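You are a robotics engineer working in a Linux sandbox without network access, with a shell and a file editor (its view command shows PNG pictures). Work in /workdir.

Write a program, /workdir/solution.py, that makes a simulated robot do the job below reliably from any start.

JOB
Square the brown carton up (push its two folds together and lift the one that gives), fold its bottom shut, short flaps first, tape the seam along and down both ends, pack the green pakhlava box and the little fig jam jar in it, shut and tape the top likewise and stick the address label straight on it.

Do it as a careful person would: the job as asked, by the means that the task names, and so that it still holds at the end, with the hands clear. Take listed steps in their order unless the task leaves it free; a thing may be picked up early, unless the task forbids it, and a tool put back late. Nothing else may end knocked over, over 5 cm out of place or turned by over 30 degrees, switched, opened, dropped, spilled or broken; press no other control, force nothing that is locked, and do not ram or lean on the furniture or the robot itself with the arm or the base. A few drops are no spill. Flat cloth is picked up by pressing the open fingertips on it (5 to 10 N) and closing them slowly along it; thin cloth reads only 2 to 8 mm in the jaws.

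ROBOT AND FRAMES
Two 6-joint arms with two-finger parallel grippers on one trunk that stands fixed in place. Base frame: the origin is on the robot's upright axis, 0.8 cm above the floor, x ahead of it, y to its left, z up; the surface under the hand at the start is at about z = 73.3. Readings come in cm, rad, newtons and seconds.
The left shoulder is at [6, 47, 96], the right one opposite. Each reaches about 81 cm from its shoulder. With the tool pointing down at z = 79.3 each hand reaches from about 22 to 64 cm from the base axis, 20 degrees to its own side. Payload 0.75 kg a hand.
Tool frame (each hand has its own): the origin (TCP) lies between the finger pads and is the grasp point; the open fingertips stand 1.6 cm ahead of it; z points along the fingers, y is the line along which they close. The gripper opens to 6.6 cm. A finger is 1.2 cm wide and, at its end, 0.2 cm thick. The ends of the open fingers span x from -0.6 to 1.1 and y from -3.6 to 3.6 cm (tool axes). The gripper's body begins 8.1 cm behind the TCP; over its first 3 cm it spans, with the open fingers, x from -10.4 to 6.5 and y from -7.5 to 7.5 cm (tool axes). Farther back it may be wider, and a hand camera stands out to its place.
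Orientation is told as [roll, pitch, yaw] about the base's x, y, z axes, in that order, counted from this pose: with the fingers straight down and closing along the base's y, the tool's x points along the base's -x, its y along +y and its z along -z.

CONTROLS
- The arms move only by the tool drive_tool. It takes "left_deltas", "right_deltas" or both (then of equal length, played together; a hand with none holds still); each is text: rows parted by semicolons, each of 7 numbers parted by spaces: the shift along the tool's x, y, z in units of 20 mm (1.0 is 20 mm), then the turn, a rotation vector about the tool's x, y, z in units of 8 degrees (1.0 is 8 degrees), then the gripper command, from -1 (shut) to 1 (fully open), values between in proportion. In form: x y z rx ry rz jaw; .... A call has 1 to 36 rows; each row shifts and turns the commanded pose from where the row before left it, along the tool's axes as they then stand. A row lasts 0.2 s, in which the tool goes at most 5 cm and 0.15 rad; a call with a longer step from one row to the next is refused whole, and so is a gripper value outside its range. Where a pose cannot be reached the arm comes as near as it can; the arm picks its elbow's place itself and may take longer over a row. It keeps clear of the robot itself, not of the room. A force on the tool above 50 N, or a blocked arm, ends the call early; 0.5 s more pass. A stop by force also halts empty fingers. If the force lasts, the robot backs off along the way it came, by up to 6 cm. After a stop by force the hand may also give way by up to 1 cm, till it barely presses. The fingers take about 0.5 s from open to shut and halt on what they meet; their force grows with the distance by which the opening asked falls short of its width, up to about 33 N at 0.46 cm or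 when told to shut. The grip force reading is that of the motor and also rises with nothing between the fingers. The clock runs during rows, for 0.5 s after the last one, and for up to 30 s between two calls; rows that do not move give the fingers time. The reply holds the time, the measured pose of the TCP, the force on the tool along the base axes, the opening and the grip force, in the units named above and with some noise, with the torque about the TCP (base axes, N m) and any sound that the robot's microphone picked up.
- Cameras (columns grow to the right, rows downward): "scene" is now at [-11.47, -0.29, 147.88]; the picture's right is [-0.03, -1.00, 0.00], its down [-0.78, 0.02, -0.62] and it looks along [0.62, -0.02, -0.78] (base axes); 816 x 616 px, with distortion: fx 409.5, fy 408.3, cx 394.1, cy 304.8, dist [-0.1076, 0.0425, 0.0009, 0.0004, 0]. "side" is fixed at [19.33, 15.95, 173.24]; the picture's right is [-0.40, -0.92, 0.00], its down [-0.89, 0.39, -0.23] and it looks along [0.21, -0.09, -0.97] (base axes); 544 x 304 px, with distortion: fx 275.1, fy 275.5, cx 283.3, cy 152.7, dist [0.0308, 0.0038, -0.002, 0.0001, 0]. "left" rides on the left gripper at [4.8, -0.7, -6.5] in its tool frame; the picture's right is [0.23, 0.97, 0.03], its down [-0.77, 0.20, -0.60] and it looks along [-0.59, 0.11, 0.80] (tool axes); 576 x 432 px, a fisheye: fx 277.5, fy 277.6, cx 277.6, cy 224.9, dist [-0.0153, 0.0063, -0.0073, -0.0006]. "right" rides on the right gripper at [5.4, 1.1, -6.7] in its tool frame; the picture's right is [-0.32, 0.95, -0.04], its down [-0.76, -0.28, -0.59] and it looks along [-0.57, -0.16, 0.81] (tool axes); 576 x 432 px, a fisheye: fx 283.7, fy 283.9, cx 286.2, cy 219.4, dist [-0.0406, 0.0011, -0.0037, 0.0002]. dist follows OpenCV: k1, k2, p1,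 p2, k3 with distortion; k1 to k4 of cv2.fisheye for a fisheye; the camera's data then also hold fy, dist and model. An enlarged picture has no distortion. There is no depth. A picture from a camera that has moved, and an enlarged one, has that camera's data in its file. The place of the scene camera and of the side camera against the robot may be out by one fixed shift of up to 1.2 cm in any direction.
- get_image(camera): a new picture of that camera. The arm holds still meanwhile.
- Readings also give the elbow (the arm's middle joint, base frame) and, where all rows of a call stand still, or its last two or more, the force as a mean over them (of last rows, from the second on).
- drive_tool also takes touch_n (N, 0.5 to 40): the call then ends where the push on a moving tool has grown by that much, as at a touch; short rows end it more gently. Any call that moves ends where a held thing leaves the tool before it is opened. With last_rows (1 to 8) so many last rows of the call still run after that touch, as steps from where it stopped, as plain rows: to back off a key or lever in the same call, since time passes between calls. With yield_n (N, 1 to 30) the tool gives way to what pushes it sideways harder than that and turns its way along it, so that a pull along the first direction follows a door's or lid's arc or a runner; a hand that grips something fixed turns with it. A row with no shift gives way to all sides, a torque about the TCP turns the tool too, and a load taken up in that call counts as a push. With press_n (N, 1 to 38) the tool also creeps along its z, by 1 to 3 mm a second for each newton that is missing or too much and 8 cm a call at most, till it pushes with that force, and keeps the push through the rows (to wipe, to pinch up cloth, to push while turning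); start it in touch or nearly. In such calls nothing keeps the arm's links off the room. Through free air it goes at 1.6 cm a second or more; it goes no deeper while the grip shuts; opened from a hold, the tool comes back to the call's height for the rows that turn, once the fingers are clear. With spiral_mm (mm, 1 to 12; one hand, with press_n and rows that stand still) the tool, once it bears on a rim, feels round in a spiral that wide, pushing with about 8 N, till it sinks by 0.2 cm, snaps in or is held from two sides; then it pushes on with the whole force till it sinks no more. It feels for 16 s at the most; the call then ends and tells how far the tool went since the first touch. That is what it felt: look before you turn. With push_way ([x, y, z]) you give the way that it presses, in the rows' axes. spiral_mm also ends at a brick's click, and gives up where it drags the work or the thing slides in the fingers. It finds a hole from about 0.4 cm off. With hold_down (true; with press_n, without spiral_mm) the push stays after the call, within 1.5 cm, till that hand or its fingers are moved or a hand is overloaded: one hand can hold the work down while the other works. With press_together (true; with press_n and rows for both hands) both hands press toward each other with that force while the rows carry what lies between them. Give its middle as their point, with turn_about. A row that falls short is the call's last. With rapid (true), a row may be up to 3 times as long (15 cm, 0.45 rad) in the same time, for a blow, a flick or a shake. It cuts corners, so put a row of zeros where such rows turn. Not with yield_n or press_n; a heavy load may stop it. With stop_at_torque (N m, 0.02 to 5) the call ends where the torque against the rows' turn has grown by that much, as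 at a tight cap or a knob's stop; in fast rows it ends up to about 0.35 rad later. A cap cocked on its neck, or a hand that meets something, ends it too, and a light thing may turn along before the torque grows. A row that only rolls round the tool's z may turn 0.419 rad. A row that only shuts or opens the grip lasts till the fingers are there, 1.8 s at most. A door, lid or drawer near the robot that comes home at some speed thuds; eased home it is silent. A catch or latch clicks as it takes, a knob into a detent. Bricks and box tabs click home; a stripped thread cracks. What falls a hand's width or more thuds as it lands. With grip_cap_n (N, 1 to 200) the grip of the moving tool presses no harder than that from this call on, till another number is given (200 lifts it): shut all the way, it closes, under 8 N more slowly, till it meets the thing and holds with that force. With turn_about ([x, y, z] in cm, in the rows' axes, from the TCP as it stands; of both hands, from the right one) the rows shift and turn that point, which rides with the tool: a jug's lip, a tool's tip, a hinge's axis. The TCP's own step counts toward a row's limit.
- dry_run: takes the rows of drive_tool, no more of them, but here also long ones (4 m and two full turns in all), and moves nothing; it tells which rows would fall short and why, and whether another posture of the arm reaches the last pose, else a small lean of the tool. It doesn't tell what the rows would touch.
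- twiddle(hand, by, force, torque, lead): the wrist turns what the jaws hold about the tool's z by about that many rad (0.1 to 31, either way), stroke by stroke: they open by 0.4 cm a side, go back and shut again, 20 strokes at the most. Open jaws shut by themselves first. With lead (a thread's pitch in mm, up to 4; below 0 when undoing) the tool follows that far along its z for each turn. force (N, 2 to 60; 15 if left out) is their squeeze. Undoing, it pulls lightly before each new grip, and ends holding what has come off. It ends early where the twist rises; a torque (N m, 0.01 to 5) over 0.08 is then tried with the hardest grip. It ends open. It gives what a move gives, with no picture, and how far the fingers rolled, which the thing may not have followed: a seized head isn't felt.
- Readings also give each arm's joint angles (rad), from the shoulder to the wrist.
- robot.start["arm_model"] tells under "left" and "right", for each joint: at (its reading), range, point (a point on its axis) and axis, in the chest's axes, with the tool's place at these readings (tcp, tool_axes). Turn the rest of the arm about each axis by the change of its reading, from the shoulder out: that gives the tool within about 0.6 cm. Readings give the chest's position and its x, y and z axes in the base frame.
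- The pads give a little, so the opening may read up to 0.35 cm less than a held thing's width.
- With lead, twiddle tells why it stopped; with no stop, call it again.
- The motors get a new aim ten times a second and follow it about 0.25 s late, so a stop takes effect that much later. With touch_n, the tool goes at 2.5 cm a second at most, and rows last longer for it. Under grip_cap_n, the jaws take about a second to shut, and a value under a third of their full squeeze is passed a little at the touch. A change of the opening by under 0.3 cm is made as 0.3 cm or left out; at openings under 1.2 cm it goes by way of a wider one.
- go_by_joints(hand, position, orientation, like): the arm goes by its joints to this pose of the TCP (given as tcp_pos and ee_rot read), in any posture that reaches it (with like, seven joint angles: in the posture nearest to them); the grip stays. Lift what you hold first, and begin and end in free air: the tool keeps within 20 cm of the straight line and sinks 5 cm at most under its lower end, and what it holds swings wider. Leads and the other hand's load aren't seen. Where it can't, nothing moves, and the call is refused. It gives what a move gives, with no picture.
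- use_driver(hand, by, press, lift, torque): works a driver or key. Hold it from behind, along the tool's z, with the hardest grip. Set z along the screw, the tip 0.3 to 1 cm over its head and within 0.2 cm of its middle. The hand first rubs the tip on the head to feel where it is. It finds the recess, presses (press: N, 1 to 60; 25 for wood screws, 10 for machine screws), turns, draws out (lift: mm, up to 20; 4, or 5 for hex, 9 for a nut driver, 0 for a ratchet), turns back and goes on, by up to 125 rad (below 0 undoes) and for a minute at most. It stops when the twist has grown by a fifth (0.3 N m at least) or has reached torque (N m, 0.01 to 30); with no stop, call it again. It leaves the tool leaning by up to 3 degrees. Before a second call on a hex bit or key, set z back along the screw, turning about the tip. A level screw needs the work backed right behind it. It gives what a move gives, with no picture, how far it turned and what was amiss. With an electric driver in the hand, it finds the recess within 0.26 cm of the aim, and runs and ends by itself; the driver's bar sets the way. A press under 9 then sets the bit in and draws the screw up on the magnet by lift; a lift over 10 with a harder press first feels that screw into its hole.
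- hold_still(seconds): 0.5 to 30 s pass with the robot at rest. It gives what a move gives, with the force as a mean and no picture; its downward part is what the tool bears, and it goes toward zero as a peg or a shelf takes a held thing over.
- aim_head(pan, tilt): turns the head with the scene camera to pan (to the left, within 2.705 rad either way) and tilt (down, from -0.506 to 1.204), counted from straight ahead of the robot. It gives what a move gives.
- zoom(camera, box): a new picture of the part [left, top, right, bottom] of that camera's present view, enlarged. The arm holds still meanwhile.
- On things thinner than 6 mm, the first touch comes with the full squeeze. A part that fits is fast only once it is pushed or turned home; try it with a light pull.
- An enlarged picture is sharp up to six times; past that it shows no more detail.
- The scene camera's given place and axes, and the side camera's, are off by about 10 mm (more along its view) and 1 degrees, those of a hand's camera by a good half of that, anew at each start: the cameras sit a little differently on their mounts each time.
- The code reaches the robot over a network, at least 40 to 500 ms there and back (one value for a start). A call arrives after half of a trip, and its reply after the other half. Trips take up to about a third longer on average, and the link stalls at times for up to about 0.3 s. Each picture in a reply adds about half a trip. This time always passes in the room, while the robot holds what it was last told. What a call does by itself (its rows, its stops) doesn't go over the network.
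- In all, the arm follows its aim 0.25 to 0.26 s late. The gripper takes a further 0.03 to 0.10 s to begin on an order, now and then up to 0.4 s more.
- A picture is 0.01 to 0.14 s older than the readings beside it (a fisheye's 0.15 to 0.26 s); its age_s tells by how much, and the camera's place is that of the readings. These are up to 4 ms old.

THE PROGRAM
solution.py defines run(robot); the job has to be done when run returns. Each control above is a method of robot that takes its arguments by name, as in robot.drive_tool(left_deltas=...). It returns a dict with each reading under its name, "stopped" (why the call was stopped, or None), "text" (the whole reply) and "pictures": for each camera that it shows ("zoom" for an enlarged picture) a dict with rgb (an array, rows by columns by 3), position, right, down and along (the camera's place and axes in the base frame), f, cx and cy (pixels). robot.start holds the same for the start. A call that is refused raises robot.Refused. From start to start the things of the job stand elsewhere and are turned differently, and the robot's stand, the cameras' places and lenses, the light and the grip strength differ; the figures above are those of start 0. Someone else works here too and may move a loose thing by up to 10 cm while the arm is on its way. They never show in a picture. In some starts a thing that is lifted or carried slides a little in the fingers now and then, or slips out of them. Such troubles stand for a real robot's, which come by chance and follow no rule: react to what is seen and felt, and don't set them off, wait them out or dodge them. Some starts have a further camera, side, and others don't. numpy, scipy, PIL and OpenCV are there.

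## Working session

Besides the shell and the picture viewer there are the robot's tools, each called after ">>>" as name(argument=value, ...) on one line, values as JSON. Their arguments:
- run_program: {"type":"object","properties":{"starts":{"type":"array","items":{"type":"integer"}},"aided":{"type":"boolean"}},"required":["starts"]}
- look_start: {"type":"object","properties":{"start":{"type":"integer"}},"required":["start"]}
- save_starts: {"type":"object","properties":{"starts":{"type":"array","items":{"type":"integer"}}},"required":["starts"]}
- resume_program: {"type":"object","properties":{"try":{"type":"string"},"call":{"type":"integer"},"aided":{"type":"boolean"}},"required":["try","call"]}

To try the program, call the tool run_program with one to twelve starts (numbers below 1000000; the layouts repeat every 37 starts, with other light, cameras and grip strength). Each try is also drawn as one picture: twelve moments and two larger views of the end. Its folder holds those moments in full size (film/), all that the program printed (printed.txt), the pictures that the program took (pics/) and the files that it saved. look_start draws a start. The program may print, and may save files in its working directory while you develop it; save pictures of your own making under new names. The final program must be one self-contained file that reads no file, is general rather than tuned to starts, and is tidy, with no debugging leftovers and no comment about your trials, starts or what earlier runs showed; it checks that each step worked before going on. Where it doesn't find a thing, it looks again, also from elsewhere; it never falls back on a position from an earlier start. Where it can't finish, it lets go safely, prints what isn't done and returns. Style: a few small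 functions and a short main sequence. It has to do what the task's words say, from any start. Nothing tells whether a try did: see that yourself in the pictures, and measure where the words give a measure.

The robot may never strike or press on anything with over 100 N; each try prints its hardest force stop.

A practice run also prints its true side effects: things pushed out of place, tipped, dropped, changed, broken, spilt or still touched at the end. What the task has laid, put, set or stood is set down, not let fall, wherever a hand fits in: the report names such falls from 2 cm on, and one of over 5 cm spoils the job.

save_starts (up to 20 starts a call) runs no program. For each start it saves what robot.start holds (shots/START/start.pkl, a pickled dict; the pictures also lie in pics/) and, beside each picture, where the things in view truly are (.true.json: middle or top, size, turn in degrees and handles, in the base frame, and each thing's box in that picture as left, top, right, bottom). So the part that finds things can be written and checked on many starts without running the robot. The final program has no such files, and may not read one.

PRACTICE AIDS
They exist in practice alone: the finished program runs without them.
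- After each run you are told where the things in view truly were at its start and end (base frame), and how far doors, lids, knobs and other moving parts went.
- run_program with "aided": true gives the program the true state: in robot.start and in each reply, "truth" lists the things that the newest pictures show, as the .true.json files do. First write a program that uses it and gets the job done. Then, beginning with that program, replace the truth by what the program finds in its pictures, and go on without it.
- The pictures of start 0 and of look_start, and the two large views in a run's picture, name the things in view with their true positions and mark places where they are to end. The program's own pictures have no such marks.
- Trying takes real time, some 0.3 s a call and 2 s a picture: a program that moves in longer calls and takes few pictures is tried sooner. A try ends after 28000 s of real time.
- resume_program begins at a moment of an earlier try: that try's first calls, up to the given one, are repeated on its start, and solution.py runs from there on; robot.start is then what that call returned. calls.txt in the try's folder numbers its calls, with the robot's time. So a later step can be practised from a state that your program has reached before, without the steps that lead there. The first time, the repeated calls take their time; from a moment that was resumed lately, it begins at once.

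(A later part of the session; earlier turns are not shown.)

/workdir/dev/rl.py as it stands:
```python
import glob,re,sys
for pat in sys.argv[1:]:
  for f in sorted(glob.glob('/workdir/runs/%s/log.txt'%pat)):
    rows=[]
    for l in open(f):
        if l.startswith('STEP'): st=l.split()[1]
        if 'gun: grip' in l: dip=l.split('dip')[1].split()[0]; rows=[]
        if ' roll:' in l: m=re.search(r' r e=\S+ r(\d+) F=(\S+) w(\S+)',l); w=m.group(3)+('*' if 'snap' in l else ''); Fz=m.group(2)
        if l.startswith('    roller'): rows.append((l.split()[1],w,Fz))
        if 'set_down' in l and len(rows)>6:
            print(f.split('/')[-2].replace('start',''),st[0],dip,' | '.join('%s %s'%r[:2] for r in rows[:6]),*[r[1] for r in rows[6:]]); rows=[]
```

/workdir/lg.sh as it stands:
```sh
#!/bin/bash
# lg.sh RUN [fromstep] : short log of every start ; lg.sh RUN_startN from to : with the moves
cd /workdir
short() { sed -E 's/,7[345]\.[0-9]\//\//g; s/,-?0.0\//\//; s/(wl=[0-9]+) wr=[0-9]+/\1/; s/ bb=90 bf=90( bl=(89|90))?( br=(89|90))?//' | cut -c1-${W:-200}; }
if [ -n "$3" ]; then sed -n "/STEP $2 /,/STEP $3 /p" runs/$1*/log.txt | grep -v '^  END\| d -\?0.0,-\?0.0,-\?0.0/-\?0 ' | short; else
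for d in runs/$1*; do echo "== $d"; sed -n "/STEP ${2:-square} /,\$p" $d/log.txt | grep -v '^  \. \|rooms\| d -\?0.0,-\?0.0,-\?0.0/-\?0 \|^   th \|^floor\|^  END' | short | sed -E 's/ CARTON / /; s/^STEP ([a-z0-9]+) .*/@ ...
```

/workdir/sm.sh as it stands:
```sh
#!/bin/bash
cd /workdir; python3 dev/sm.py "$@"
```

```bash
cd /workdir && ./sm.sh 133 2>&1 | head -60; grep RETRY runs/133*/log.txt | head -30; wc -l src/*.py
```

```text
== 133_start48 work 43.0,-14.0/-59 pack 35.8,-2.0/-59 edge 30.0,-5.0/-5 table 73.00 | q c0.72 b1.66 j1.61 l1.48 g1.02 tape 0.21 err c5.2 b0.6 j0.8 l1.4 g0.8
   views survey@36 carton s 0.5; room@66 gun s 0.59; t1@115 carton s 0.56; ttape@382 gun s 0.61
   moved t2@222 carton -0.9,-4.2/0; t3@232 carton 1.0,5.4/3
    LABEL 0.2,0.6,-0.9 1.00; press: DONE 412 t=1112
== 133_start63 work 38.5,-10.0/-53 pack 33.7,-3.6/-53 edge 23.1,-5.0/2 table 74.13 | q c1.04 b1.59 j1.79 l1.29 g0.87 tape 0.23 err c4.8 b0.2 j0.3 l0.5 g0.3
   views survey@36 carton s 0.64; survey@39 box s 0.97; survey@43 label s 0.94; room@66 gun s 0.48; room@68 gun s 0.71; room@77 gun s 0.8; t1@117 carton s 0.6; btape@176 gun s 0.74; btape@208 gun s 0.76; t3@232 carton s 0.55; ttape@353 gun s 0.76; ttape@384 gun s 0.6
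   moved t2@222 carton -0.8,-4.4/-1
    LABEL -0.3,0.5,0.9 0.99; press: DONE 414 t=1040
== 133_start64 work 43.0,-14.0/-59 pack 35.8,-2.0/-59 edge 28.6,-5.0/-4 table 74.31 | q c0.79 b1.68 j1.16 l1.46 g0.88 tape 0.2 err c5.1 b0.3 j0.9 l0.6 g0.4
   views survey@36 carton s 0.24; survey@41 label s 0.95; t1@105 carton s 0.54; btape@164 gun s 0.72; btape@195 gun s 0.85; jar@256 jar s 0.97; jar@258 jar s 0.88; jar@260 jar l 1.67; jar@262 jar s 0.92; jar@263 jar l 1.43; jar@265 jar s 0.95; jar@266 jar l 1.16; ttape@344 gun s 0.79
   moved t2@209 carton -1.3,-4.7/-3; t3@219 carton 1.2,5.3/-2
    LABEL 0.1,0.5,0.8 0.99; press: DONE 402 t=972
== 133_start65 work 40.0,-14.0/-56 pack 33.3,-4.1/-56 edge 22.3,-5.0/-0 table 74.37 | q c0.89 b1.64 j1.29 l1.58 g0.91 tape 0.21 err c4.7 b0.8 j0.7 l0.6 g0.4
   views survey@36 carton s 0.54; room@62 gun s 0.58; t1@110 carton s 0.5; btape@169 gun s 0.84; t3@224 carton s 0.52; ttape@341 gun s 0.84; ttape@371 gun s 0.57
   moved t2@214 carton -0.9,-4.5/1
    LABEL 0.1,-0.0,-0.4 0.96; press: DONE 406 t=980
== 133_start67 work 43.0,-14.0/-59 pack 36.8,-3.7/-59 edge 32.5,-5.0/-3 table 74.93 | q c0.77 b1.67 j1.55 l1.32 g0.91 tape 0.18 err c5.0 b0.8 j0.6 l0.3 g0.4
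   views survey@36 carton s 0.41; survey@42 gun s 0.58; survey@44 gun s 0.66; survey@46 gun r 0.72; survey@60 gun s 0.58; survey@62 gun s 0.66; survey@64 gun r 1.25; t1@108 carton s 0.67; btape@170 gun s 0.61; btape@172 gun s 0.67; btape@174 gun r 1.22; btape@176 gun s 0.61; btape@178 gun s 0.66; btape@180 gun r 1.21; btape@214 gun s 0.6; btape@216 gun s 0.67; btape@218 gun r 1.18; btape@227 gun s 0.58; btape@227 gun s 0.54; btape@227 gun s 0.61; btape@229 gun s 0.68; btape@229 gun s 0.61; btape@229 gun s 0.74; btape@239 gun s 0.61; btape@239 gun s 0.39; btape@249 gun s 0.63; btape@249 gun s 0.63; btape@249 gun s 0.68; btape@259 gun s 0.61; btape@261 gun s 0.71; btape@263 gun s 0.56; btape@265 gun s 0.71; btape@275 gun s 0.6; btape@275 gun s 0.39; btape@285 gun s 0.64; btape@285 gun s 0.51; btape@285 gun s 0.71; btape@295 gun s 0.62; btape@295 gun s 0.41; btape@305 gun s 0.63; btape@307 gun s 0.69; btape@309 gun s 0.6; btape@311 gun s 0.68; btape@342 gun s 0.59; btape@344 gun s 0.67; btape@346 gun r 1.21; ttape@489 gun s 0.61; ttape@491 gun s 0.66; ttape@493 gun r 1.2; ttape@495 gun s 0.63; ttape@497 gun s 0.66; ttape@499 gun r 1.22; ttape@532 gun s 0.58; ttape@534 gun s 0.69; ttape@543 gun s 0.35; ttape@543 gun s 0.38; ttape@543 gun s 0.33; ttape@545 gun s 0.69; ttape@545 gun s 0.65; ttape@545 gun s 0.71; ttape@555 gun s 0.64; ttape@555 gun s 0.35; ttape@565 gun s 0.62; ttape@565 gun s 0.56; ttape@565 gun s 0.69; ttape@575 gun s 0.61; ttape@577 gun s 0.69; ttape@579 gun s 0.59; ttape@581 gun s 0.73; ttape@591 gun s 0.55; ttape@591 gun s 0.44; ttape@601 gun s 0.62; ttape@601 gun s 0.63; ttape@601 gun s 0.67; ttape@603 gun s 0.66; ttape@603 gun s 0.62; ttape@603 gun s 0.71; ttape@613 gun s 0.62; ttape@613 gun s 0.37; ttape@623 gun s 0.61; ttape@625 gun s 0.7; ttape@627 gun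 s 0.62; ttape@629 gun s 0.66; ttape@631 gun r 1.21; ttape@662 gun s 0.61; ttape@664 gun s 0.67; ttape@666 gun r 1.2
   moved btape@239 gun -3.5,-3.1/1; btape@275 gun -0.4,-6.7/-3; btape@295 gun -2.0,-2.9/2; t2@360 carton -1.3,-4.5/1; t3@370 carton 1.0,5.3/4; ttape@555 gun -2.9,-2.7/1; ttape@591 gun -0.6,-6.3/-1; ttape@613 gun -3.0,-2.9/2
    no tape at -11; btape: RETRY the tape does not run down both ends; btape: RETRY stopped in row 8 (right hand): the force on the tool passed its limit at 50 N ; no tape at -11; ttape: RETRY the tape does not run down both ends; ttape: RETRY stopped in row 8 (right hand): the force on the tool passed its limit at 50 N 
== 133_start68 work 40.0,-12.0/-56 pack 34.4,-3.7/-56 edge 21.9,-5.0/-1 table 73.74 | q c0.82 b1.67 j1.62 l1.38 g0.91 tape 0.21 err c5.5 b1.6 j1.2 l1.5 g0.5
   views survey@36 carton s 0.57; room@64 gun s 0.49; t1@134 carton s 0.36; ttape@400 gun s 0.45
   moved t2@237 carton -1.3,-4.4/-2; t3@247 carton 1.4,4.8/1; jar@286 jar -5.1,2.1/0
    LABEL -0.2,1.4,1.9 0.98; press: DONE 430 t=1102
== 133_start69 work 43.0,-14.0/-59 pack 36.8,-3.7/-59 edge 31.6,-5.0/4 table 74.58 | q c0.77 b1.7 j1.75 l1.36 g1.08 tape 0.22 err c5.2 b0.6 j0.5 l0.8 g1.0
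   views survey@36 carton s 0.62; room@61 gun s 0.77; t1@115 carton s 0.48; btape@209 gun s 0.78; btape@209 gun s 0.83; btape@228 gun s 0.66; btape@228 gun s 0.84; ttape@434 gun s 0.84
   moved t2@277 carton -1.5,-4.8/-3; t3@287 carton 1.3,5.2/-1
    btape: RETRY stopped in row 4 (right hand): the held thing left the tool; no tape at -10; btape: RETRY the tape does not cover the seam; LABEL -0.0,0.5,-0.8 0.98; press: DONE 462 t=1370
== 133_start70 work 40.0,-14.0/-59 pack 33.8,-3.7/-59 edge 28.3,-5.0/3 table 74.53 | q c0.71 b1.64 j1.51 l1.59 g1.2 tape 0.19 err c5.5 b1.1 j0.8 l0.9 g0.9
   views survey@36 carton s 0.34; t1@97 carton s 0.63
   moved t2@204 carton -1.1,-4.5/0; t3@214 carton 1.3,5.0/2
    LABEL 0.2,-0.0,-0.5 0.98; press: DONE 391 t=960
== 133_start71 work 40.0,-12.0/-53 pack 34.0,-4.0/-53 edge 22.3,-5.0/1 table 74.20 | q c1.01 b1.43 j1.34 l1.45 g0.87 tape 0.22 err c4.3 b0.3 j0.3 l0.5 g3.5
   views survey@36 carton s 0.07; survey@41 label s 0.99; t1@111 carton s 0.65; t3@273 carton s 0.66
   moved btape@214 gun 0.4,-3.9/3; t2@263 carton -1.3,-4.7/-1
    no tape at -11; btape: RETRY the tape does not run down both ends; LABEL 0.3,0.2,0.4 0.97; press: DONE 453 t=1189
== 133_start72 work 40.0,-12.0/-53 pack 34.0,-4.0/-53 edge 24.7,-5.0/4 table 74.04 | q c0.77 b1.55 j1.61 l1.6 g1.19 tape 0.21 err c5.0 b0.4 j0.3 l0.5 g0.5
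   views survey@36 carton s 0.44; t1@108 carton s 0.47
   moved t2@213 carton -1.0,-4.3/-3; t3@223 carton 1.4,5.0/2
    LABEL -0.2,0.4,0.2 0.99; press: DONE 399 t=1035
== 133_start105 work 40.0,-12.0/-56 pack 34.4,-3.7/-56 edge 22.1,-5.0/-1 table 73.81 | q c0.86 b1.71 j1.59 l1.47 g0.86 tape 0.2 err c5.3 b1.1 j0.9 l1.0 g4.0
   views survey@36 carton s 0.46; room@64 gun s 0.6; t1@137 carton s 0.36; btape@221 gun s 0.27; btape@221 gun s 0.22; btape@228 gun s 0.23; btape@228 gun s 0.51; btape@238 gun s 0.49; btape@238 gun s 0.35; btape@238 gun s 0.5; btape@240 gun s 0.55; ttape@443 gun s 0.73
   moved btape@221 gun 14.5,4.1/-166; btape@228 gun -1.0,-3.5/11; btape@240 gun 2.6,-4.2/-0; t2@287 carton -1.2,-4.7/-1; t3@297 carton 1.2,5.1/3
    btape: RETRY stopped in row 9 (right hand): the held thing left the tool; LABEL 0.2,0.9,1.2 0.98; press: DONE 471 t=1182
== 133_start132 work 43.0,-14.0/-59 pack 35.8,-2.0/-59 edge 29.0,-5.0/1 table 73.86 | q c0.92 b1.6 j1.5 l1.55 g1.11 tape 0.19 err c4.7 b0.4 j0.7 l1.1 g1.1
   views survey@36 carton s 0.42; aside@64 jar s 0.46; aside@65 jar l 1.5; t1@116 carton s 0.63; t3@233 carton s 0.61
   moved t2@223 carton -1.1,-4.7/-2
    LABEL -0.2,0.6,0.6 0.98; press: DONE 410 t=1144
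runs/133_start105/log.txt:RETRY stopped in row 9 (right hand): the held thing left the tool; the commanded pose is now the measured one
runs/133_start67/log.txt:RETRY the tape does not run down both ends
runs/133_start67/log.txt:RETRY stopped in row 8 (right hand): the force on the tool passed its limit at 50 N (the readings are from after the stop); the commanded pose is now the measured one
runs/133_start67/log.txt:RETRY the tape does not run down both ends
runs/133_start67/log.txt:RETRY stopped in row 8 (right hand): the force on the tool passed its limit at 50 N (the readings are from after the stop); the commanded pose is now the measured one
runs/133_start69/log.txt:RETRY stopped in row 4 (right hand): the held thing left the tool; the commanded pose is now the measured one
runs/133_start69/log.txt:RETRY the tape does not cover the seam
runs/133_start71/log.txt:RETRY the tape does not run down both ends
  189 src/a_geometry.py
  256 src/b_arms.py
   94 src/c_things.py
  379 src/d_vision.py
  861 src/e_steps.py
  135 src/z_dev.py
 1914 total
```

```bash
cd /workdir && python3 dev/rl.py '133*' 2>&1 | head -60; cat sm.sh; cat build.py
```

```text
133_105 b 72 12.3,0.1,-4.2 2.2 | 11.6,0.4,-1.0 2.2 | 7.4,-0.2,1.2 2.2 | 2.6,0.1,1.0 2.2 | -8.8,0.2,0.3 2.2 | -13.1,-0.5,-1.9 2.2 2.2 2.2 2.2* 2.2
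133_105 t 75 12.4,-0.2,-4.1 2.2 | 12.0,0.2,-1.1 2.2 | 8.1,-0.3,1.4 2.2 | 2.9,-0.1,1.3 2.2 | -9.1,0.3,0.6 2.2 | -12.4,-0.2,-1.4 2.2 2.2 2.2 2.2* 2.2
133_132 b 70 12.4,-0.0,-4.1 2.2 | 10.6,0.2,-0.9 2.3 | 7.3,-0.4,0.9 2.2 | 2.4,-0.1,0.9 2.2 | -9.6,-0.2,-0.9 2.4 | -11.6,0.7,-1.5 2.2 2.2 2.2 2.3* 2.2
133_132 t 67 12.5,0.1,-4.1 2.2 | 11.0,0.5,-0.8 2.3 | 8.1,-0.3,1.1 2.2 | 2.5,-0.0,1.2 2.2 | -9.9,0.1,-0.6 2.4 | -12.0,0.4,-1.0 2.2 2.2 2.2* 2.2
133_48 b 74 12.3,0.3,-4.2 2.2 | 10.4,0.6,-1.0 2.3 | 7.7,0.1,1.4 2.2 | 2.6,0.3,1.4 2.2 | -9.6,-0.2,-0.5 2.4 | -12.9,-0.0,-1.3 2.2 2.2 2.3 2.3* 2.3
133_48 t 73 12.4,-0.1,-4.3 2.2 | 11.0,0.4,-1.2 2.3 | 10.9,-0.8,0.2 2.3 | 8.1,0.2,1.5 2.2 | 3.2,0.3,1.5 2.2 | -9.7,-0.4,-0.8 2.4 2.2 2.3 2.3 2.3* 2.2
133_63 b 72 12.5,0.0,-4.2 2.2 | 10.8,0.4,-0.9 2.3 | 7.8,-0.1,1.2 2.2 | 2.7,0.1,1.2 2.2 | -9.3,-0.3,-0.4 2.3 | -12.2,0.4,-1.6 2.2 2.2 2.2 2.2* 2.2
133_63 t 72 12.6,-0.1,-4.2 2.2 | 11.3,0.2,-1.0 2.3 | 8.1,-0.1,1.5 2.2 | 3.0,0.1,1.4 2.2 | -9.3,-0.6,-0.2 2.3 | -12.1,0.2,-0.8 2.2 2.2 2.2 2.2* 2.2
133_64 b 73 12.3,-0.1,-4.0 2.2 | 10.7,0.2,-1.0 2.3 | 7.6,-0.4,1.0 2.2 | 2.3,-0.0,1.1 2.2 | -9.4,-0.1,-0.2 2.3 | -12.8,-0.0,-1.5 2.2 2.2 2.2 2.2* 2.2
133_64 t 69 12.4,-0.0,-4.0 2.2 | 11.2,0.4,-0.8 2.2 | 8.0,-0.3,1.2 2.2 | 2.4,-0.1,1.2 2.2 | -9.3,-0.1,-0.1 2.3 | -12.6,-0.1,-1.0 2.2 2.2 2.2 2.2* 2.2
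133_65 b 52 12.2,-0.4,-4.3 2.2 | 10.4,-0.3,-1.2 2.3 | 7.8,-0.7,1.1 2.2 | 2.9,-0.3,1.1 2.2 | -9.4,0.4,-0.2 2.3 | -12.1,0.2,-1.1 2.2 2.2 2.3 2.3* 2.3
133_65 t 68 12.1,0.1,-4.0 2.2 | 10.2,0.5,-0.7 2.3 | 8.3,-0.5,0.8 2.2 | 2.0,-0.1,0.8 2.2 | -9.8,0.3,-1.1 2.4 | -10.9,1.1,-1.7 2.2 2.2 2.2 2.3* 2.3
133_67 b 40 12.4,-0.2,-4.3 2.2 | 11.0,-0.4,-1.3 2.3 | 7.7,-0.2,1.6 2.2 | 3.5,0.2,1.5 2.2 | -9.3,-0.0,0.4 2.3 | -13.2,-0.3,-0.4 2.2 2.2 2.2 2.2 2.2 2.2* 2.2
133_67 b 38 12.4,0.7,-4.4 2.2 | 11.3,0.6,-1.4 2.2 | 7.6,0.8,1.4 2.2 | 3.8,0.8,1.5 2.2 | -9.0,0.5,0.3 2.2 | -13.0,-0.3,-0.5 2.2 2.2 2.2 2.2* 2.2
133_67 t 41 12.1,-0.2,-4.2 2.2 | 10.8,-0.4,-1.3 2.3 | 7.8,-0.2,1.8 2.2 | 3.0,0.3,1.7 2.2 | -9.5,-0.2,0.5 2.2 | -13.0,-0.4,0.0 2.2 2.2 2.2 2.2 2.2 2.2* 2.2
133_67 t 53 12.4,0.7,-4.5 2.2 | 10.7,0.5,-1.5 2.3 | 7.8,0.6,1.3 2.2 | 3.0,1.3,1.4 2.2 | -9.1,0.4,0.2 2.3 | -12.1,0.1,-1.0 2.2 2.2 2.2 2.3* 2.2
133_68 b 75 12.7,0.2,-4.2 2.2 | 12.4,0.4,-1.0 2.2 | 8.4,-0.4,1.1 2.2 | 2.5,0.1,1.0 2.2 | -8.4,0.6,0.6 2.2 | -12.5,-0.0,-1.7 2.2 2.2 2.2 2.2* 2.2
133_68 t 74 13.0,-0.1,-4.4 2.2 | 13.1,0.1,-1.2 2.2 | 8.6,-0.1,1.3 2.2 | 3.6,0.2,1.4 2.2 | -8.2,0.4,1.0 2.2 | -11.8,0.3,-1.1 2.2 2.2 2.2 2.2* 2.2
133_69 b 46 12.5,-0.3,-4.3 2.2 | 10.4,-0.1,-1.2 2.3 | 8.2,-0.6,1.0 2.2 | 3.2,-0.1,1.2 2.2* | -9.5,1.0,-0.3 2.3 | -12.1,1.6,-0.7 2.2* 2.2 2.3* 2.2
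133_69 b 37 12.5,-0.3,-4.4 2.2 | 11.3,-0.3,-1.3 2.3 | 7.9,-0.6,0.9 2.2 | 3.0,-0.5,0.9 2.2 | -9.2,0.9,-0.0 2.3 | -11.7,1.6,-1.0 2.2 2.2 2.2* 2.2
133_69 t 37 12.7,-0.3,-4.4 2.2 | 11.6,-0.3,-1.4 2.3 | 8.2,-0.4,1.1 2.2 | 3.4,0.4,1.3 2.2 | -9.0,0.3,0.3 2.3 | -12.0,0.4,-0.8 2.2 2.2 2.3* 2.2
133_70 b 67 12.3,-0.4,-4.3 2.2 | 10.6,-0.3,-1.3 2.3 | 7.6,-0.6,1.3 2.2 | 2.8,0.3,1.3 2.2 | -9.6,-0.6,0.0 2.3 | -12.5,-0.8,-1.3 2.2 2.2 2.2 2.2* 2.2
133_70 t 70 12.3,0.2,-4.1 2.2 | 11.1,0.4,-0.9 2.3 | 8.4,-0.4,1.3 2.2 | 2.3,-0.1,1.2 2.2 | -9.5,-0.3,-0.2 2.3 | -12.0,-0.2,-1.0 2.2 2.2 2.2 2.2* 2.2
133_71 b 39 12.1,-0.4,-4.3 2.2 | 10.7,-0.2,-1.0 2.3 | 7.8,-0.6,1.1 2.2 | 2.8,-0.4,1.0 2.2 | -9.5,0.4,-0.2 2.3 | -12.9,-0.2,-0.6 2.2 2.2 2.2 2.2 2.2 2.2* 2.2
133_71 b 41 12.6,-0.3,-4.3 2.2 | 10.9,-0.2,-1.1 2.3 | 8.1,-0.5,1.3 2.2 | 3.2,-0.1,1.3 2.2 | -9.2,0.1,0.0 2.3 | -12.9,-0.3,-0.7 2.2 2.3 2.4* 2.2
133_71 t 41 12.6,-0.4,-4.3 2.2 | 10.9,-0.5,-1.4 2.3 | 8.2,-0.0,1.6 2.2 | 3.4,0.3,1.5 2.2 | -9.2,0.1,0.2 2.3 | -12.3,-0.1,-0.4 2.2 2.2 2.3* 2.2
133_72 b 75 12.7,-0.2,-4.1 2.2 | 11.9,0.1,-1.1 2.2 | 8.1,-0.3,1.2 2.2 | 2.8,-0.1,1.2 2.2 | -8.9,-0.1,0.2 2.3 | -12.4,0.1,-1.3 2.2 2.2 2.2 2.2* 2.2
133_72 t 74 12.8,-0.2,-4.0 2.2 | 12.0,0.1,-1.0 2.2 | 8.3,-0.4,1.4 2.2 | 3.2,-0.2,1.4 2.2 | -8.8,0.3,0.3 2.3 | -12.2,0.3,-1.0 2.2 2.2 2.2 2.2* 2.2
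#!/bin/bash
cd /workdir; python3 dev/sm.py "$@"
"""build.py [final] | [fake] [until=STEP] [from=RUN:STEP]"""
import sys,glob,pickle
a=dict((x.split('=')+[''])[:2] for x in sys.argv[1:])
src=''.join(open(f).read() for f in sorted(glob.glob('/workdir/src/[a-y]_*.py')))
if 'final' not in a:
    res,frm,n=None,None,0
    if 'from' in a:
        run,frm=a['from'].split(':'); d=glob.glob(f'/workdir/runs/{run}*')[0]; n,s=pickle.load(open(f'{d}/at_{frm}.pkl','rb'))
        if 'rec' in a:
            f=open(f'{d}/rec.pkl','rb')
            while n<int(a['rec']): r=pickle.load(f); n,s=r['n'],r['state']
        res=pickle.dumps(s); print('resume',d.split('/')[-1],'call',n)
    src+=f"\nFAKE={'fake' in a}; UNTIL={a.get('until')!r}; FROM={frm!r}; CALL0={n}; OPT={a!r}\nRESUME={res!r}\n"+open('/workdir/src/z_dev.py').read()+(open('/workdir/'+a['x']).read() if 'x' in a else '')
open('/tmp/fake_solution.py' if 'fake' in a else '/workdir/solution.py','w').write(src)
```

```bash
cd /workdir && ls runs/133_start67 | head -50; tail -5 runs/133_start67/printed.txt; W=170 ./lg.sh 133_start67 btape t2 | head -220
```

```text
at_aside.pkl
at_back.pkl
at_bfar.pkl
at_blong.pkl
at_bnear.pkl
at_box.pkl
at_bshort.pkl
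at_btape.pkl
at_jar.pkl
at_label.pkl
at_ready.pkl
at_room.pkl
at_slide.pkl
at_spread.pkl
at_square.pkl
at_survey.pkl
at_t1.pkl
at_t2.pkl
at_t3.pkl
at_tfar.pkl
at_tlong.pkl
at_tnear.pkl
at_tshort.pkl
at_ttape.pkl
log.txt
pics
printed.txt
rec.pkl
solution.py
v036.jpg
v037.jpg
v039.jpg
v040.jpg
v041.jpg
v042.jpg
v044.jpg
v046.jpg
v057.jpg
v058.jpg
v059.jpg
v060.jpg
v062.jpg
v064.jpg
v065.jpg
v066.jpg
v067.jpg
v069.jpg
v071.jpg
v072.jpg
v074.jpg
STEP btape 168 t=409
  169 SEE carton s q1.25 43.3,-13.8/-56 d -0.1,-0.2/0 v 90 err -0.0,-0.3/0.4 bb=49 bf=51 bl=87 br=87 wl=90
  170 SEE gun s q0.61 53.8,-48.3/62 d 0.1,0.2/0 v 100,100 err -0.4,0.2/0.5 
  . 171 travel:409 l e=0.1,-0.1,0.1 r0 F=6,-4,3 w0.0 r e=0.0,-0.0,-0.1 r0 F=6,0,3 w0.0
  172 SEE gun s q0.67 53.7,-48.2/62 d 0.1,0.3/0 v 100,100 err -0.5,0.3/0.5 
  . 173 travel:409 r e=-0.1,0.1,0.0 r0 F=-9,2,-2 w6.6
  . 175 travel:409 r e=-0.0,-0.0,0.0 r0 F=-10,2,1 w5.4
  176 SEE gun s q0.61 53.7,-48.3/62 d 0.1,0.2/0 v 100,100 err -0.5,0.2/0.9 
  . 177 travel:409 l e=0.1,-0.1,0.1 r0 F=6,-4,3 w0.0 r e=0.0,0.0,-0.0 r0 F=6,-0,3 w5.4
  178 SEE gun s q0.66 53.7,-48.0/62 d 0.2,0.3/0 v 100,100 err -0.5,0.5/0.9 
  . 179 travel:409 r e=-0.1,-0.1,0.1 r0 F=-8,0,-2 w6.6
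  180 SEE gun r q1.21 53.9,-48.5/61 d -0.0,-0.1/-0 v 100,100 err -0.3,0.0/0.4 
  . 181 travel:409 r e=-0.1,0.0,0.0 r0 F=-9,3,1 w5.4
  . 182 grip_gun:1411 r e=-0.1,-0.0,-0.1 r0 F=-4,2,2 w5.4
  . 183 grip:439 r e=-0.0,-0.0,-0.1 r0 F=-8,2,4 w2.2
  . 184 travel:409 r e=0.0,0.0,-0.3 r1 F=9,-5,-9 w2.2
  185 SEE carton s q1.28 43.4,-13.8/-56 d 0.0,0.1/-0 v 90 err 0.1,-0.3/0.4 bb=49 bf=51 bl=87 br=87 wl=90
  . 186 travel:409 l e=-0.1,-0.1,0.2 r0 F=-5,11,-0 w6.6 r e=0.1,0.1,0.1 r1 F=5,0,-5 w2.2
  . 187 travel:409 l e=-0.1,-0.1,0.2 r0 F=-5,10,-2 w6.6 r e=-0.0,0.1,0.0 r1 F=4,1,-6 w2.2
  gun: grip -2.4,-1.8,1.5 dip 40 true 0.7,-0.2,-0.1
  . 190 travel:409 l e=-0.2,-0.1,0.2 r0 F=-6,10,-1 w6.6 r e=-0.1,0.2,-0.0 r1 F=-9,-4,-9 w2.2
  gun: grip -2.9,-1.8,1.1 dip 40 true 0.1,-0.2,-0.5
  . 192 travel:409 l e=-0.2,-0.1,0.2 r0 F=-6,11,-3 w6.6 r e=-0.0,-0.0,-0.1 r1 F=-10,-4,-9 w2.2
  . 193 lay_tape:1538 l e=-0.2,0.5,-0.4 r2 F=0,1,29 w6.5
  . 194 roll:1525 l e=-0.2,0.5,-0.2 r2 F=-3,7,26 w6.5 r e=-0.1,0.1,-0.2 r1 F=14,0,-3 w2.2
    roller 12.4,-0.2,-4.3 q 19,7,89,16,47,-21
  . 195 roll:1525 l e=-0.2,0.5,-0.2 r2 F=-4,4,28 w6.5 r e=-0.6,0.8,-0.3 r2 F=5,-4,-9 w2.3 heard: rip, rip
    roller 11.0,-0.4,-1.3 q 20,7,83,14,53,-18
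  . 196 roll:1525 l e=-0.2,0.5,-0.2 r2 F=-3,5,26 w6.5 r e=-1.1,1.2,0.1 r4 F=3,1,6 w2.2 heard: rip, rip
    roller 7.7,-0.2,1.6 q 28,4,81,3,55,-6
  . 197 roll:1525 l e=-0.2,0.5,-0.2 r2 F=2,-4,28 w6.5 r e=-0.1,0.3,0.2 r1 F=-4,-6,3 w2.2 heard: rip, rip
    roller 3.5,0.2,1.5 q 47,6,80,-23,58,14
  . 198 lay_tape:1547 l e=0.1,0.6,-0.6 r1 F=-8,10,18 w5.1
  . 200 roll:1525 l e=0.1,0.6,-0.6 r1 F=-9,12,19 w5.1 r e=-0.7,0.7,-0.5 r3 F=-2,-10,-1 w2.3 heard: rip, rip, rip
    roller -9.3,-0.0,0.4 q 82,39,50,-64,88,27
  . 202 roll:1525 l e=0.1,0.4,-0.6 r2 F=1,1,18 w5.2 r e=-0.3,0.1,0.5 r2 F=-4,5,-1 w2.2 heard: rip, rip
    roller -13.2,-0.3,-0.4 q 90,48,50,-76,91,29
  . 203 roll:1525 l e=-0.0,0.2,-0.6 r2 F=-1,2,15 w5.2 r e=-0.9,0.3,1.3 r4 F=-7,1,5 w2.2
    roller -12.8,-0.6,-1.3 q 90,49,49,-75,91,25
  . 204 roll:1525 l e=-0.0,0.2,-0.6 r2 F=-4,3,17 w5.2 r e=-0.8,0.1,2.5 r3 F=-4,12,7 w2.2
    roller -12.7,-0.3,-0.7 q 83,38,49,-59,86,28
  . 205 roll:1525 l e=0.0,0.2,-0.6 r2 F=-5,4,17 w5.2 r e=-0.5,-0.1,3.2 r3 F=-4,18,12 w2.2
    roller -12.6,0.1,-0.3 q 79,34,50,-53,84,29
  . 206 roll:1525 l e=0.0,0.2,-0.6 r2 F=0,1,15 w5.2 r e=-0.6,-0.2,3.4 r3 F=-3,15,16 w2.2
    roller -12.3,-0.1,-0.1 q 76,27,57,-47,78,31
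  . 207 roll:1525 l e=0.0,0.2,-0.5 r2 F=0,3,18 w5.2 r e=-0.0,0.3,0.2 r1 F=2,13,-4 w2.2 heard: snap
    roller -22.7,0.1,-1.6 q 77,30,50,-37,75,39
  . 208 roll:1525 l e=0.0,0.2,-0.5 r2 F=0,2,19 w5.2 r e=0.1,0.0,-0.2 r1 F=8,13,4 w2.2
    roller -0.3,-0.1,8.1 q 56,13,58,-30,76,14
  . 209 lay_tape:1559 l e=-0.0,0.0,-0.1 r0 F=12,-8,-0 w5.0
  . 210 travel:409 r e=-0.1,0.2,0.1 r1 F=2,0,1 w2.2
  . 211 set_down:1488 r e=0.1,-0.3,0.2 r0 F=2,-0,1 w2.2
  . 212 grip:439 r e=-0.0,-0.2,-0.1 r0 F=-3,-0,2 w5.0
  . 213 rise:1085 r e=-0.1,0.1,-0.1 r0 F=-0,0,-6 w5.0
  214 SEE gun s q0.60 54.1,-48.3/62 d 0.3,-0.1/0 v 100,100 err -0.4,0.2/0.9 
  . 215 travel:409 l e=-0.2,0.1,-0.0 r0 F=6,-2,3 w5.0 r e=0.1,0.0,-0.0 r0 F=6,-1,4 w5.0
  216 SEE gun s q0.67 54.0,-48.2/62 d 0.3,-0.0/1 v 100,100 err -0.5,0.3/1.1 
  . 217 travel:409 r e=-0.0,-0.0,0.1 r0 F=-9,3,-2 w6.4
  218 SEE gun r q1.18 54.2,-48.4/62 d 0.2,-0.2/0 v 100,100 err -0.3,0.1/0.8 
  . 219 travel:409 l e=-0.2,0.1,-0.0 r0 F=7,-4,2 w5.0
  220 SEE carton s q1.41 43.6,-13.0/-50 d -0.5,0.6/5 v 90 err 0.0,-0.3/0.5 wl=90
  . 222 travel:409 r e=0.2,0.0,0.2 r0 F=2,0,3 w6.4
  TAPE -10 0.22 5,-11,-48 True
  TAPE 10 0.22 5,-13,-51 True
  TAPE -11 0.21 12,3,-1 True
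  TAPE -11 -0.02 -1,-1,-1 False
RETRY the tape does not run down both ends
  . 224 rise:1085 l e=-0.0,0.1,-0.0 r0 F=1,0,-5 w5.0
  . 225 rise:1085 r e=0.1,-0.1,-0.1 r0 F=0,0,-5 w6.4
  226 SEE carton s q1.37 43.7,-13.0/-51 d -0.0,0.1/-0 v 90 err 0.1,-0.2/0.1 wl=90
  227 SEE gun s q0.58 54.0,-48.2/62 d 0.0,0.2/0 v 100,100 err -0.5,0.3/1.2 
  227 SEE gun s q0.54 53.6,-48.6/68 d -0.4,0.4/7 v 100,100 err -0.9,-0.1/7.4 
  227 SEE gun s q0.61 57.5,-50.7/65 d -0.5,-4.1/3 v 100,100 err 3.0,-2.2/4.3 
  . 228 travel:409 l e=0.1,0.1,0.1 r0 F=0,-1,4 w5.0 r e=0.1,-0.1,0.1 r0 F=8,1,3 w6.4
  229 SEE gun s q0.68 54.0,-48.2/62 d 0.0,0.2/1 v 100,100 err -0.5,0.3/1.4 
  229 SEE gun s q0.61 49.2,-66.6/-131 d -18.4,-4.3/167 v 100,100 err -5.3,-18.1/-11.8 
  229 SEE gun s q0.74 57.9,-50.9/63 d -0.4,-4.5/1 v 100,100 err 3.4,-2.4/2.0 
  rooms hoist_gun_back 3 0.7,2.8
  . 230 travel:409 r e=-0.2,-0.1,0.1 r0 F=-8,4,0 w6.4
  . 231 grip_gun:1411 r e=-0.0,-0.0,0.1 r0 F=2,-0,3 w6.4
  . 232 grip:439 r e=0.0,-0.1,0.0 r0 F=0,-1,2 w2.2
  . 233 hoist_gun_back:1433 r e=-0.1,0.0,-0.5 r1 F=-15,3,-12 w2.2
  . 234 travel:409 r e=-0.1,-0.1,-0.7 r1 F=17,-4,2 w2.2
  . 235 hoist_gun_back:1435 r e=-0.2,-0.3,-0.1 r0 F=2,-1,2 w2.3
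  . 236 hoist_gun_back:1435 r e=-0.2,-0.1,-0.1 r1 F=-3,1,3 w2.2
  . 237 grip:439 r e=-0.2,-0.1,-0.1 r1 F=-2,0,2 w5.5
  . 238 rise:1085 r e=-0.0,-0.1,-0.1 r0 F=1,1,-5 w5.5
  239 SEE gun s q0.61 50.2,-50.0/66 d -3.1,2.5/5 v 100,100 err -4.9,2.8/3.3 
  239 SEE gun s q0.39 46.1,-51.5/87 d -6.4,5.3/26 v 100,100 err -9.0,1.3/24.1 
  239 SEE gun s q1.01 54.9,-53.0/62 d -3.5,-3.1/1 v 100,100 err -0.2,-0.2/-0.7 
  rooms hoist_gun_back 4 0.7,2.8
  . 240 travel:409 r e=0.0,-0.1,0.0 r0 F=5,-2,-4 w6.4
  . 241 grip_gun:1411 r e=0.0,-0.0,-0.0 r0 F=-2,0,2 w6.4
  . 242 grip:439 r e=-0.1,0.0,-0.2 r1 F=2,-2,2 w2.2
  . 243 hoist_gun_back:1433 r e=-0.1,0.1,-0.5 r1 F=-14,3,-12 w2.2
  . 244 travel:409 r e=0.2,-0.0,-0.7 r1 F=17,-5,3 w2.2
  . 245 hoist_gun_back:1435 r e=-0.1,-0.4,0.0 r0 F=0,-1,2 w2.3
  . 246 hoist_gun_back:1435 r e=0.1,-0.3,0.3 r1 F=2,-3,7 w2.2
  . 247 grip:439 r e=-0.1,-0.2,-0.0 r0 F=-1,0,3 w5.5
  . 248 rise:1085 r e=-0.1,0.0,-0.2 r0 F=1,2,-5 w5.5
  249 SEE gun s q0.63 53.9,-49.9/57 d -1.2,-0.7/-5 v 100,100 err -0.2,0.1/-1.2 
  249 SEE gun s q0.63 53.2,-50.0/65 d -1.7,-0.1/4 v 100,100 err -0.9,-0.0/7.1 
  249 SEE gun s q0.68 57.1,-52.5/61 d -2.0,-4.7/-0 v 100,100 err 3.0,-2.5/3.2 
  rooms hoist_gun_back 3 0.7,2.8
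  . 250 travel:409 r e=0.0,0.0,-0.1 r0 F=-8,4,1 w6.4
  . 251 grip_gun:1411 r e=0.2,0.1,0.1 r0 F=2,-1,3 w6.4
  . 252 grip:439 r e=-0.0,0.2,-0.2 r0 F=-4,3,3 w2.2
  . 253 hoist_gun_back:1433 r e=-0.0,-0.0,-0.5 r1 F=-14,3,-11 w2.2
  . 254 travel:409 r e=0.0,0.0,-0.8 r1 F=17,-4,2 w2.2
  . 255 hoist_gun_back:1435 r e=-0.2,-0.1,-0.0 r0 F=1,-2,2 w2.3
  . 256 hoist_gun_back:1435 r e=-0.1,0.1,-0.0 r1 F=-2,1,5 w2.2
  . 257 grip:439 r e=-0.1,-0.0,-0.1 r1 F=-1,-0,3 w5.5
  . 258 rise:1085 r e=-0.0,0.2,-0.3 r0 F=0,-0,-6 w5.5
  259 SEE gun s q0.61 50.7,-49.0/67 d -2.0,2.5/5 v 100,100 err -4.8,2.8/3.6 
  . 260 travel:409 l e=0.1,0.1,0.1 r0 F=1,-1,4 w5.0 r e=0.1,0.1,0.0 r0 F=7,1,3 w5.5
  261 SEE gun s q0.71 51.0,-49.0/66 d -1.9,2.3/5 v 100,100 err -4.5,2.8/3.2 
  . 262 travel:409 r e=-0.1,-0.0,-0.1 r0 F=-8,3,0 w5.5
  263 SEE gun s q0.56 50.7,-49.0/66 d -0.1,0.2/0 v 100,100 err -4.8,2.8/3.3 
  . 264 travel:409 l e=0.1,0.1,0.1 r0 F=0,-1,4 w5.0 r e=0.1,0.1,-0.2 r0 F=6,1,3 w5.5
  265 SEE gun s q0.71 50.8,-49.0/67 d -0.1,0.2/1 v 100,100 err -4.7,2.8/3.8 
  . 266 travel:409 r e=0.1,0.1,0.0 r0 F=-8,4,1 w5.5
  . 267 grip_gun:1411 r e=0.0,0.0,0.0 r0 F=-2,1,4 w5.5 stopped in row 8 (right hand): the force on the tool passed its limit at 50 N (the readings are from after the stop
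RETRY stopped in row 8 (right hand): the force on the tool passed its limit at 50 N (the readings are from after the stop); the commanded pose is now the measured one
  . 268 rise:1085 l e=-0.1,0.1,0.5 r1 F=0,1,-5 w5.0
  . 269 settle:431 l e=-0.1,-0.0,-0.1 r0 F=1,-1,4 w5.0
  . 270 settle:434 l e=-0.1,0.0,0.0 r0 F=1,-1,-2 w5.0
  . 271 rise:1085 r e=0.3,-0.1,0.6 r1 F=1,0,-4 w5.5
  . 272 settle:431 r e=0.0,0.0,-0.2 r0 F=1,-0,3 w5.5
  . 273 settle:434 r e=-0.0,0.1,-0.1 r0 F=1,0,-6 w5.5
  275 SEE gun s q0.60 52.0,-49.0/68 d 0.5,-1.1/1 v 100,100 err -4.9,2.8/2.9 
  275 SEE gun s q0.39 50.7,-46.9/84 d 1.9,0.9/17 v 100,100 err -6.2,4.9/18.9 
  275 SEE gun s q0.96 56.7,-52.0/64 d -0.4,-6.7/-3 v 100,100 err -0.2,-0.2/-0.8 
  rooms hoist_gun_back 3 0.7,2.8
  . 276 travel:409 r e=-0.0,-0.1,0.0 r0 F=-8,4,2 w6.4
  . 277 grip_gun:1411 r e=-0.1,-0.0,0.0 r0 F=1,-1,3 w6.4
  . 278 grip:439 r e=-0.2,0.0,-0.2 r0 F=1,1,2 w2.2
  . 279 hoist_gun_back:1433 r e=-0.0,-0.1,-0.5 r1 F=-14,2,-12 w2.2
  . 280 travel:409 r e=-0.0,0.0,-0.7 r1 F=17,-6,2 w2.2
  . 281 hoist_gun_back:1435 r e=0.0,-0.4,-0.0 r1 F=-0,0,1 w2.3
  . 282 hoist_gun_back:1435 r e=0.1,-0.3,0.3 r1 F=-1,0,8 w2.2
  . 283 grip:439 r e=-0.0,-0.2,-0.1 r0 F=0,-1,2 w5.5
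  . 284 rise:1085 r e=0.0,0.1,-0.1 r0 F=-0,0,-6 w5.5
  285 SEE gun s q0.64 54.0,-49.3/59 d -0.7,-0.5/-3 v 100,100 err -0.4,0.3/0.6 
  285 SEE gun s q0.51 53.8,-48.8/66 d -0.4,-0.1/5 v 100,100 err -0.6,0.8/8.2 
  285 SEE gun s q0.71 57.3,-52.0/62 d -1.5,-4.8/1 v 100,100 err 2.9,-2.4/4.1 
  rooms hoist_gun_back 3 0.7,2.8
  . 286 travel:409 r e=0.2,-0.1,0.1 r1 F=-5,1,1 w6.4
  . 287 grip_gun:1411 r e=0.1,0.1,0.2 r0 F=1,-1,3 w6.4
  . 288 grip:439 r e=0.1,0.1,0.0 r0 F=-1,0,2 w2.2
  . 289 hoist_gun_back:1433 r e=-0.0,-0.1,-0.4 r1 F=-15,3,-11 w2.2
  . 290 travel:409 r e=0.1,-0.0,-0.6 r1 F=17,-4,2 w2.2
  . 291 hoist_gun_back:1435 r e=-0.1,-0.1,0.0 r0 F=0,-1,2 w2.3
  . 292 hoist_gun_back:1435 r e=-0.1,0.2,-0.1 r1 F=-0,1,2 w2.2
  . 293 grip:439 r e=-0.0,0.1,-0.1 r1 F=-1,-1,4 w5.5
  . 294 rise:1085 r e=-0.1,0.1,-0.1 r0 F=-0,1,-6 w5.5
  295 SEE gun s q0.62 50.8,-48.7/67 d -1.6,2.6/6 v 100,100 err -4.8,2.6/3.1 
  295 SEE gun s q0.41 46.7,-50.2/89 d -5.0,5.5/27 v 100,100 err -8.9,1.1/24.8 
  295 SEE gun s q1.02 55.5,-51.6/63 d -2.0,-2.9/2 v 100,100 err -0.1,-0.3/-0.6 
  rooms hoist_gun_back 4 0.7,2.8
  . 296 travel:409 r e=0.2,-0.1,0.2 r0 F=-2,1,-4 w6.4
  . 297 grip_gun:1411 r e=0.2,-0.0,0.1 r0 F=2,0,2 w6.4
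  . 298 grip:439 r e=0.2,-0.0,0.1 r1 F=1,0,3 w2.2
  . 299 hoist_gun_back:1433 r e=-0.0,-0.0,-0.5 r1 F=-14,2,-11 w2.2
  . 300 travel:409 r e=0.3,-0.0,-0.6 r1 F=16,-4,1 w2.2
  . 301 hoist_gun_back:1435 r e=0.0,-0.4,-0.0 r0 F=2,-2,2 w2.3
  . 302 hoist_gun_back:1435 r e=0.2,-0.2,0.1 r1 F=-4,1,8 w2.2
  . 303 grip:439 r e=0.1,-0.3,-0.1 r0 F=2,-2,2 w5.5
  . 304 rise:1085 r e=0.3,0.0,-0.1 r0 F=1,0,-4 w5.5
  305 SEE gun s q0.63 54.1,-49.9/56 d -1.2,-0.9/-6 v 100,100 err -0.2,0.1/-0.4 
  . 306 travel:409 l e=-0.0,0.1,0.0 r0 F=0,-1,4 w5.0 r e=0.2,0.1,-0.0 r0 F=7,1,3 w5.5
  307 SEE gun s q0.69 54.9,-50.2/51 d -1.0,-1.7/-10 v 100,100 err 0.6,-0.2/-5.0 
  . 308 travel:409 r e=0.1,0.1,0.1 r0 F=-8,3,0 w5.5
  309 SEE gun s q0.60 53.9,-49.8/57 d -0.3,1.0/6 v 100,100 err -0.4,0.2/0.6 
  . 310 travel:409 l e=-0.0,0.1,0.0 r0 F=1,-1,4 w5.0 r e=0.3,0.0,-0.1 r1 F=5,1,4 w5.5
  311 SEE gun s q0.68 54.5,-49.9/53 d -0.0,0.4/2 v 100,100 err 0.2,0.1/-2.5 
  . 312 travel:409 r e=0.2,-0.0,-0.0 r0 F=-9,3,0 w5.5
  . 313 grip_gun:1411 r e=0.3,0.0,0.2 r0 F=-5,2,3 w5.5
  . 314 grip:439 r e=0.2,0.0,0.2 r1 F=-11,2,5 w2.2
  . 315 travel:409 r e=0.1,0.1,-0.2 r1 F=8,-5,-8 w2.2
  . 317 travel:409 l e=-0.3,-0.0,0.2 r0 F=-6,10,-2 w6.5 r e=0.2,0.2,-0.1 r1 F=2,0,-8 w2.2
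  gun: grip -2.4,-1.8,1.5 dip 39 true 0.4,-0.3,-0.4
  . 320 travel:409 l e=-0.1,0.0,0.2 r0 F=-4,10,-3 w6.5 r e=-0.0,0.3,0.1 r1 F=-10,-5,-11 w2.2
  gun: grip -2.6,-1.8,1.4 dip 38 true 0.1,-0.2,-0.5
  . 322 travel:409 l e=-0.1,0.0,0.2 r0 F=-6,10,-2 w6.5 r e=0.1,0.2,0.1 r0 F=-11,-6,-11 w2.2
  . 323 lay_tape:1538 l e=-0.2,0.5,-0.3 r2 F=0,0,29 w6.5
  . 324 roll:1525 l e=-0.2,0.4,-0.3 r2 F=-2,2,30 w6.5 r e=-0.0,0.2,-0.3 r1 F=16,2,-0 w2.2
    roller 12.4,0.7,-4.4 q 19,13,80,17,53,-25
  . 325 roll:1525 l e=-0.1,0.5,-0.3 r2 F=-7,8,28 w6.5 r e=-0.5,0.8,-0.3 r1 F=3,-4,-9 w2.2 heard: rip, rip
    roller 11.3,0.6,-1.4 q 20,13,75,16,58,-22
  . 326 roll:1525 l e=-0.1,0.5,-0.3 r2 F=0,-3,27 w6.5 r e=-1.1,1.5,-0.0 r3 F=10,5,9 w2.2 heard: rip, rip
    roller 7.6,0.8,1.4 q 28,10,73,6,59,-12
  . 327 roll:1525 l e=-0.1,0.5,-0.3 r1 F=2,-5,28 w6.5 r e=-0.0,0.0,0.2 r0 F=-3,-4,7 w2.2 heard: rip, rip, rip
    roller 3.8,0.8,1.5 q 46,8,76,-19,59,6
  . 328 lay_tape:1547 l e=-0.0,0.6,-0.6 r2 F=-8,13,21 w5.2
  . 330 roll:1525 l e=-0.2,0.4,-0.6 r1 F=-9,11,20 w5.2 r e=-0.6,0.7,-0.7 r2 F=-1,-15,-2 w2.2 heard: rip, rip, rip, rip
    roller -9.0,0.5,0.3 q 82,39,51,-63,88,25
  . 332 roll:1525 l e=-0.1,0.4,-0.7 r2 F=-1,1,18 w5.2 r e=-0.1,0.0,0.4 r2 F=-3,-2,-1 w2.2 heard: rip, rip
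    roller -13.0,-0.3,-0.5 q 91,48,50,-75,92,27
  . 333 roll:1525 l e=-0.0,0.2,-0.6 r2 F=3,-3,16 w5.2 r e=0.4,-0.5,0.0 r2 F=-5,-6,-1 w2.2 heard: rip, rip
    roller -11.9,-0.7,-3.3 q 89,49,51,-72,92,28
  . 334 roll:1525 l e=-0.0,0.2,-0.6 r2 F=-0,1,16 w5.2 r e=0.5,-0.5,-0.1 r2 F=-1,13,-7 w2.2
    roller -11.9,-0.4,-3.6 q 82,39,50,-56,87,29
  . 335 roll:1525 l e=-0.0,0.2,-0.6 r2 F=0,-1,16 w5.2 r e=0.2,-0.4,-0.0 r1 F=-0,22,-0 w2.2 heard: snap
    roller -12.0,-0.5,-3.5 q 79,32,58,-50,81,31
  . 336 roll:1525 l e=0.0,0.2,-0.6 r2 F=0,2,19 w5.2 r e=0.3,0.1,-0.4 r1 F=6,8,-1 w2.2
    roller -0.2,-0.0,7.8 q 55,13,59,-26,75,9
  . 337 lay_tape:1559 l e=0.2,-0.0,-0.1 r0 F=11,-9,-0 w5.0
  . 338 travel:409 r e=0.3,0.1,0.1 r1 F=3,0,2 w2.2
  . 339 set_down:1488 r e=0.3,-0.2,0.2 r0 F=2,-1,3 w2.2
  . 340 grip:439 r e=0.3,-0.0,0.1 r1 F=2,-1,3 w5.0
  . 341 rise:1085 r e=0.2,0.2,-0.2 r0 F=1,-0,-5 w5.0
  342 SEE gun s q0.59 53.8,-48.7/61 d -0.3,-0.1/-0 v 100,100 err -0.4,0.2/-0.0 
  . 343 travel:409 l e=-0.0,0.1,-0.2 r0 F=6,-4,4 w5.0 r e=0.4,0.2,-0.1 r0 F=6,-1,4 w5.0
  344 SEE gun s q0.67 53.7,-48.6/62 d -0.3,0.1/1 v 100,100 err -0.5,0.3/1.2 
  . 345 travel:409 r e=0.1,0.0,-0.2 r0 F=-8,2,-3 w6.6
  346 SEE gun r q1.21 53.9,-48.9/61 d -0.4,-0.2/-0 v 100,100 err -0.3,0.0/0.1 
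  . 347 travel:409 l e=-0.0,0.1,-0.2 r0 F=6,-4,3 w5.0
  348 SEE carton s q1.39 43.9,-12.3/-46 d -0.4,0.6/5 v 90 err -0.1,-0.2/0.7 wl=90
  . 350 travel:409 r e=0.1,0.3,-0.3 r0 F=-2,0,2 w6.6
  TAPE -10 0.22 6,-11,-48 True
```

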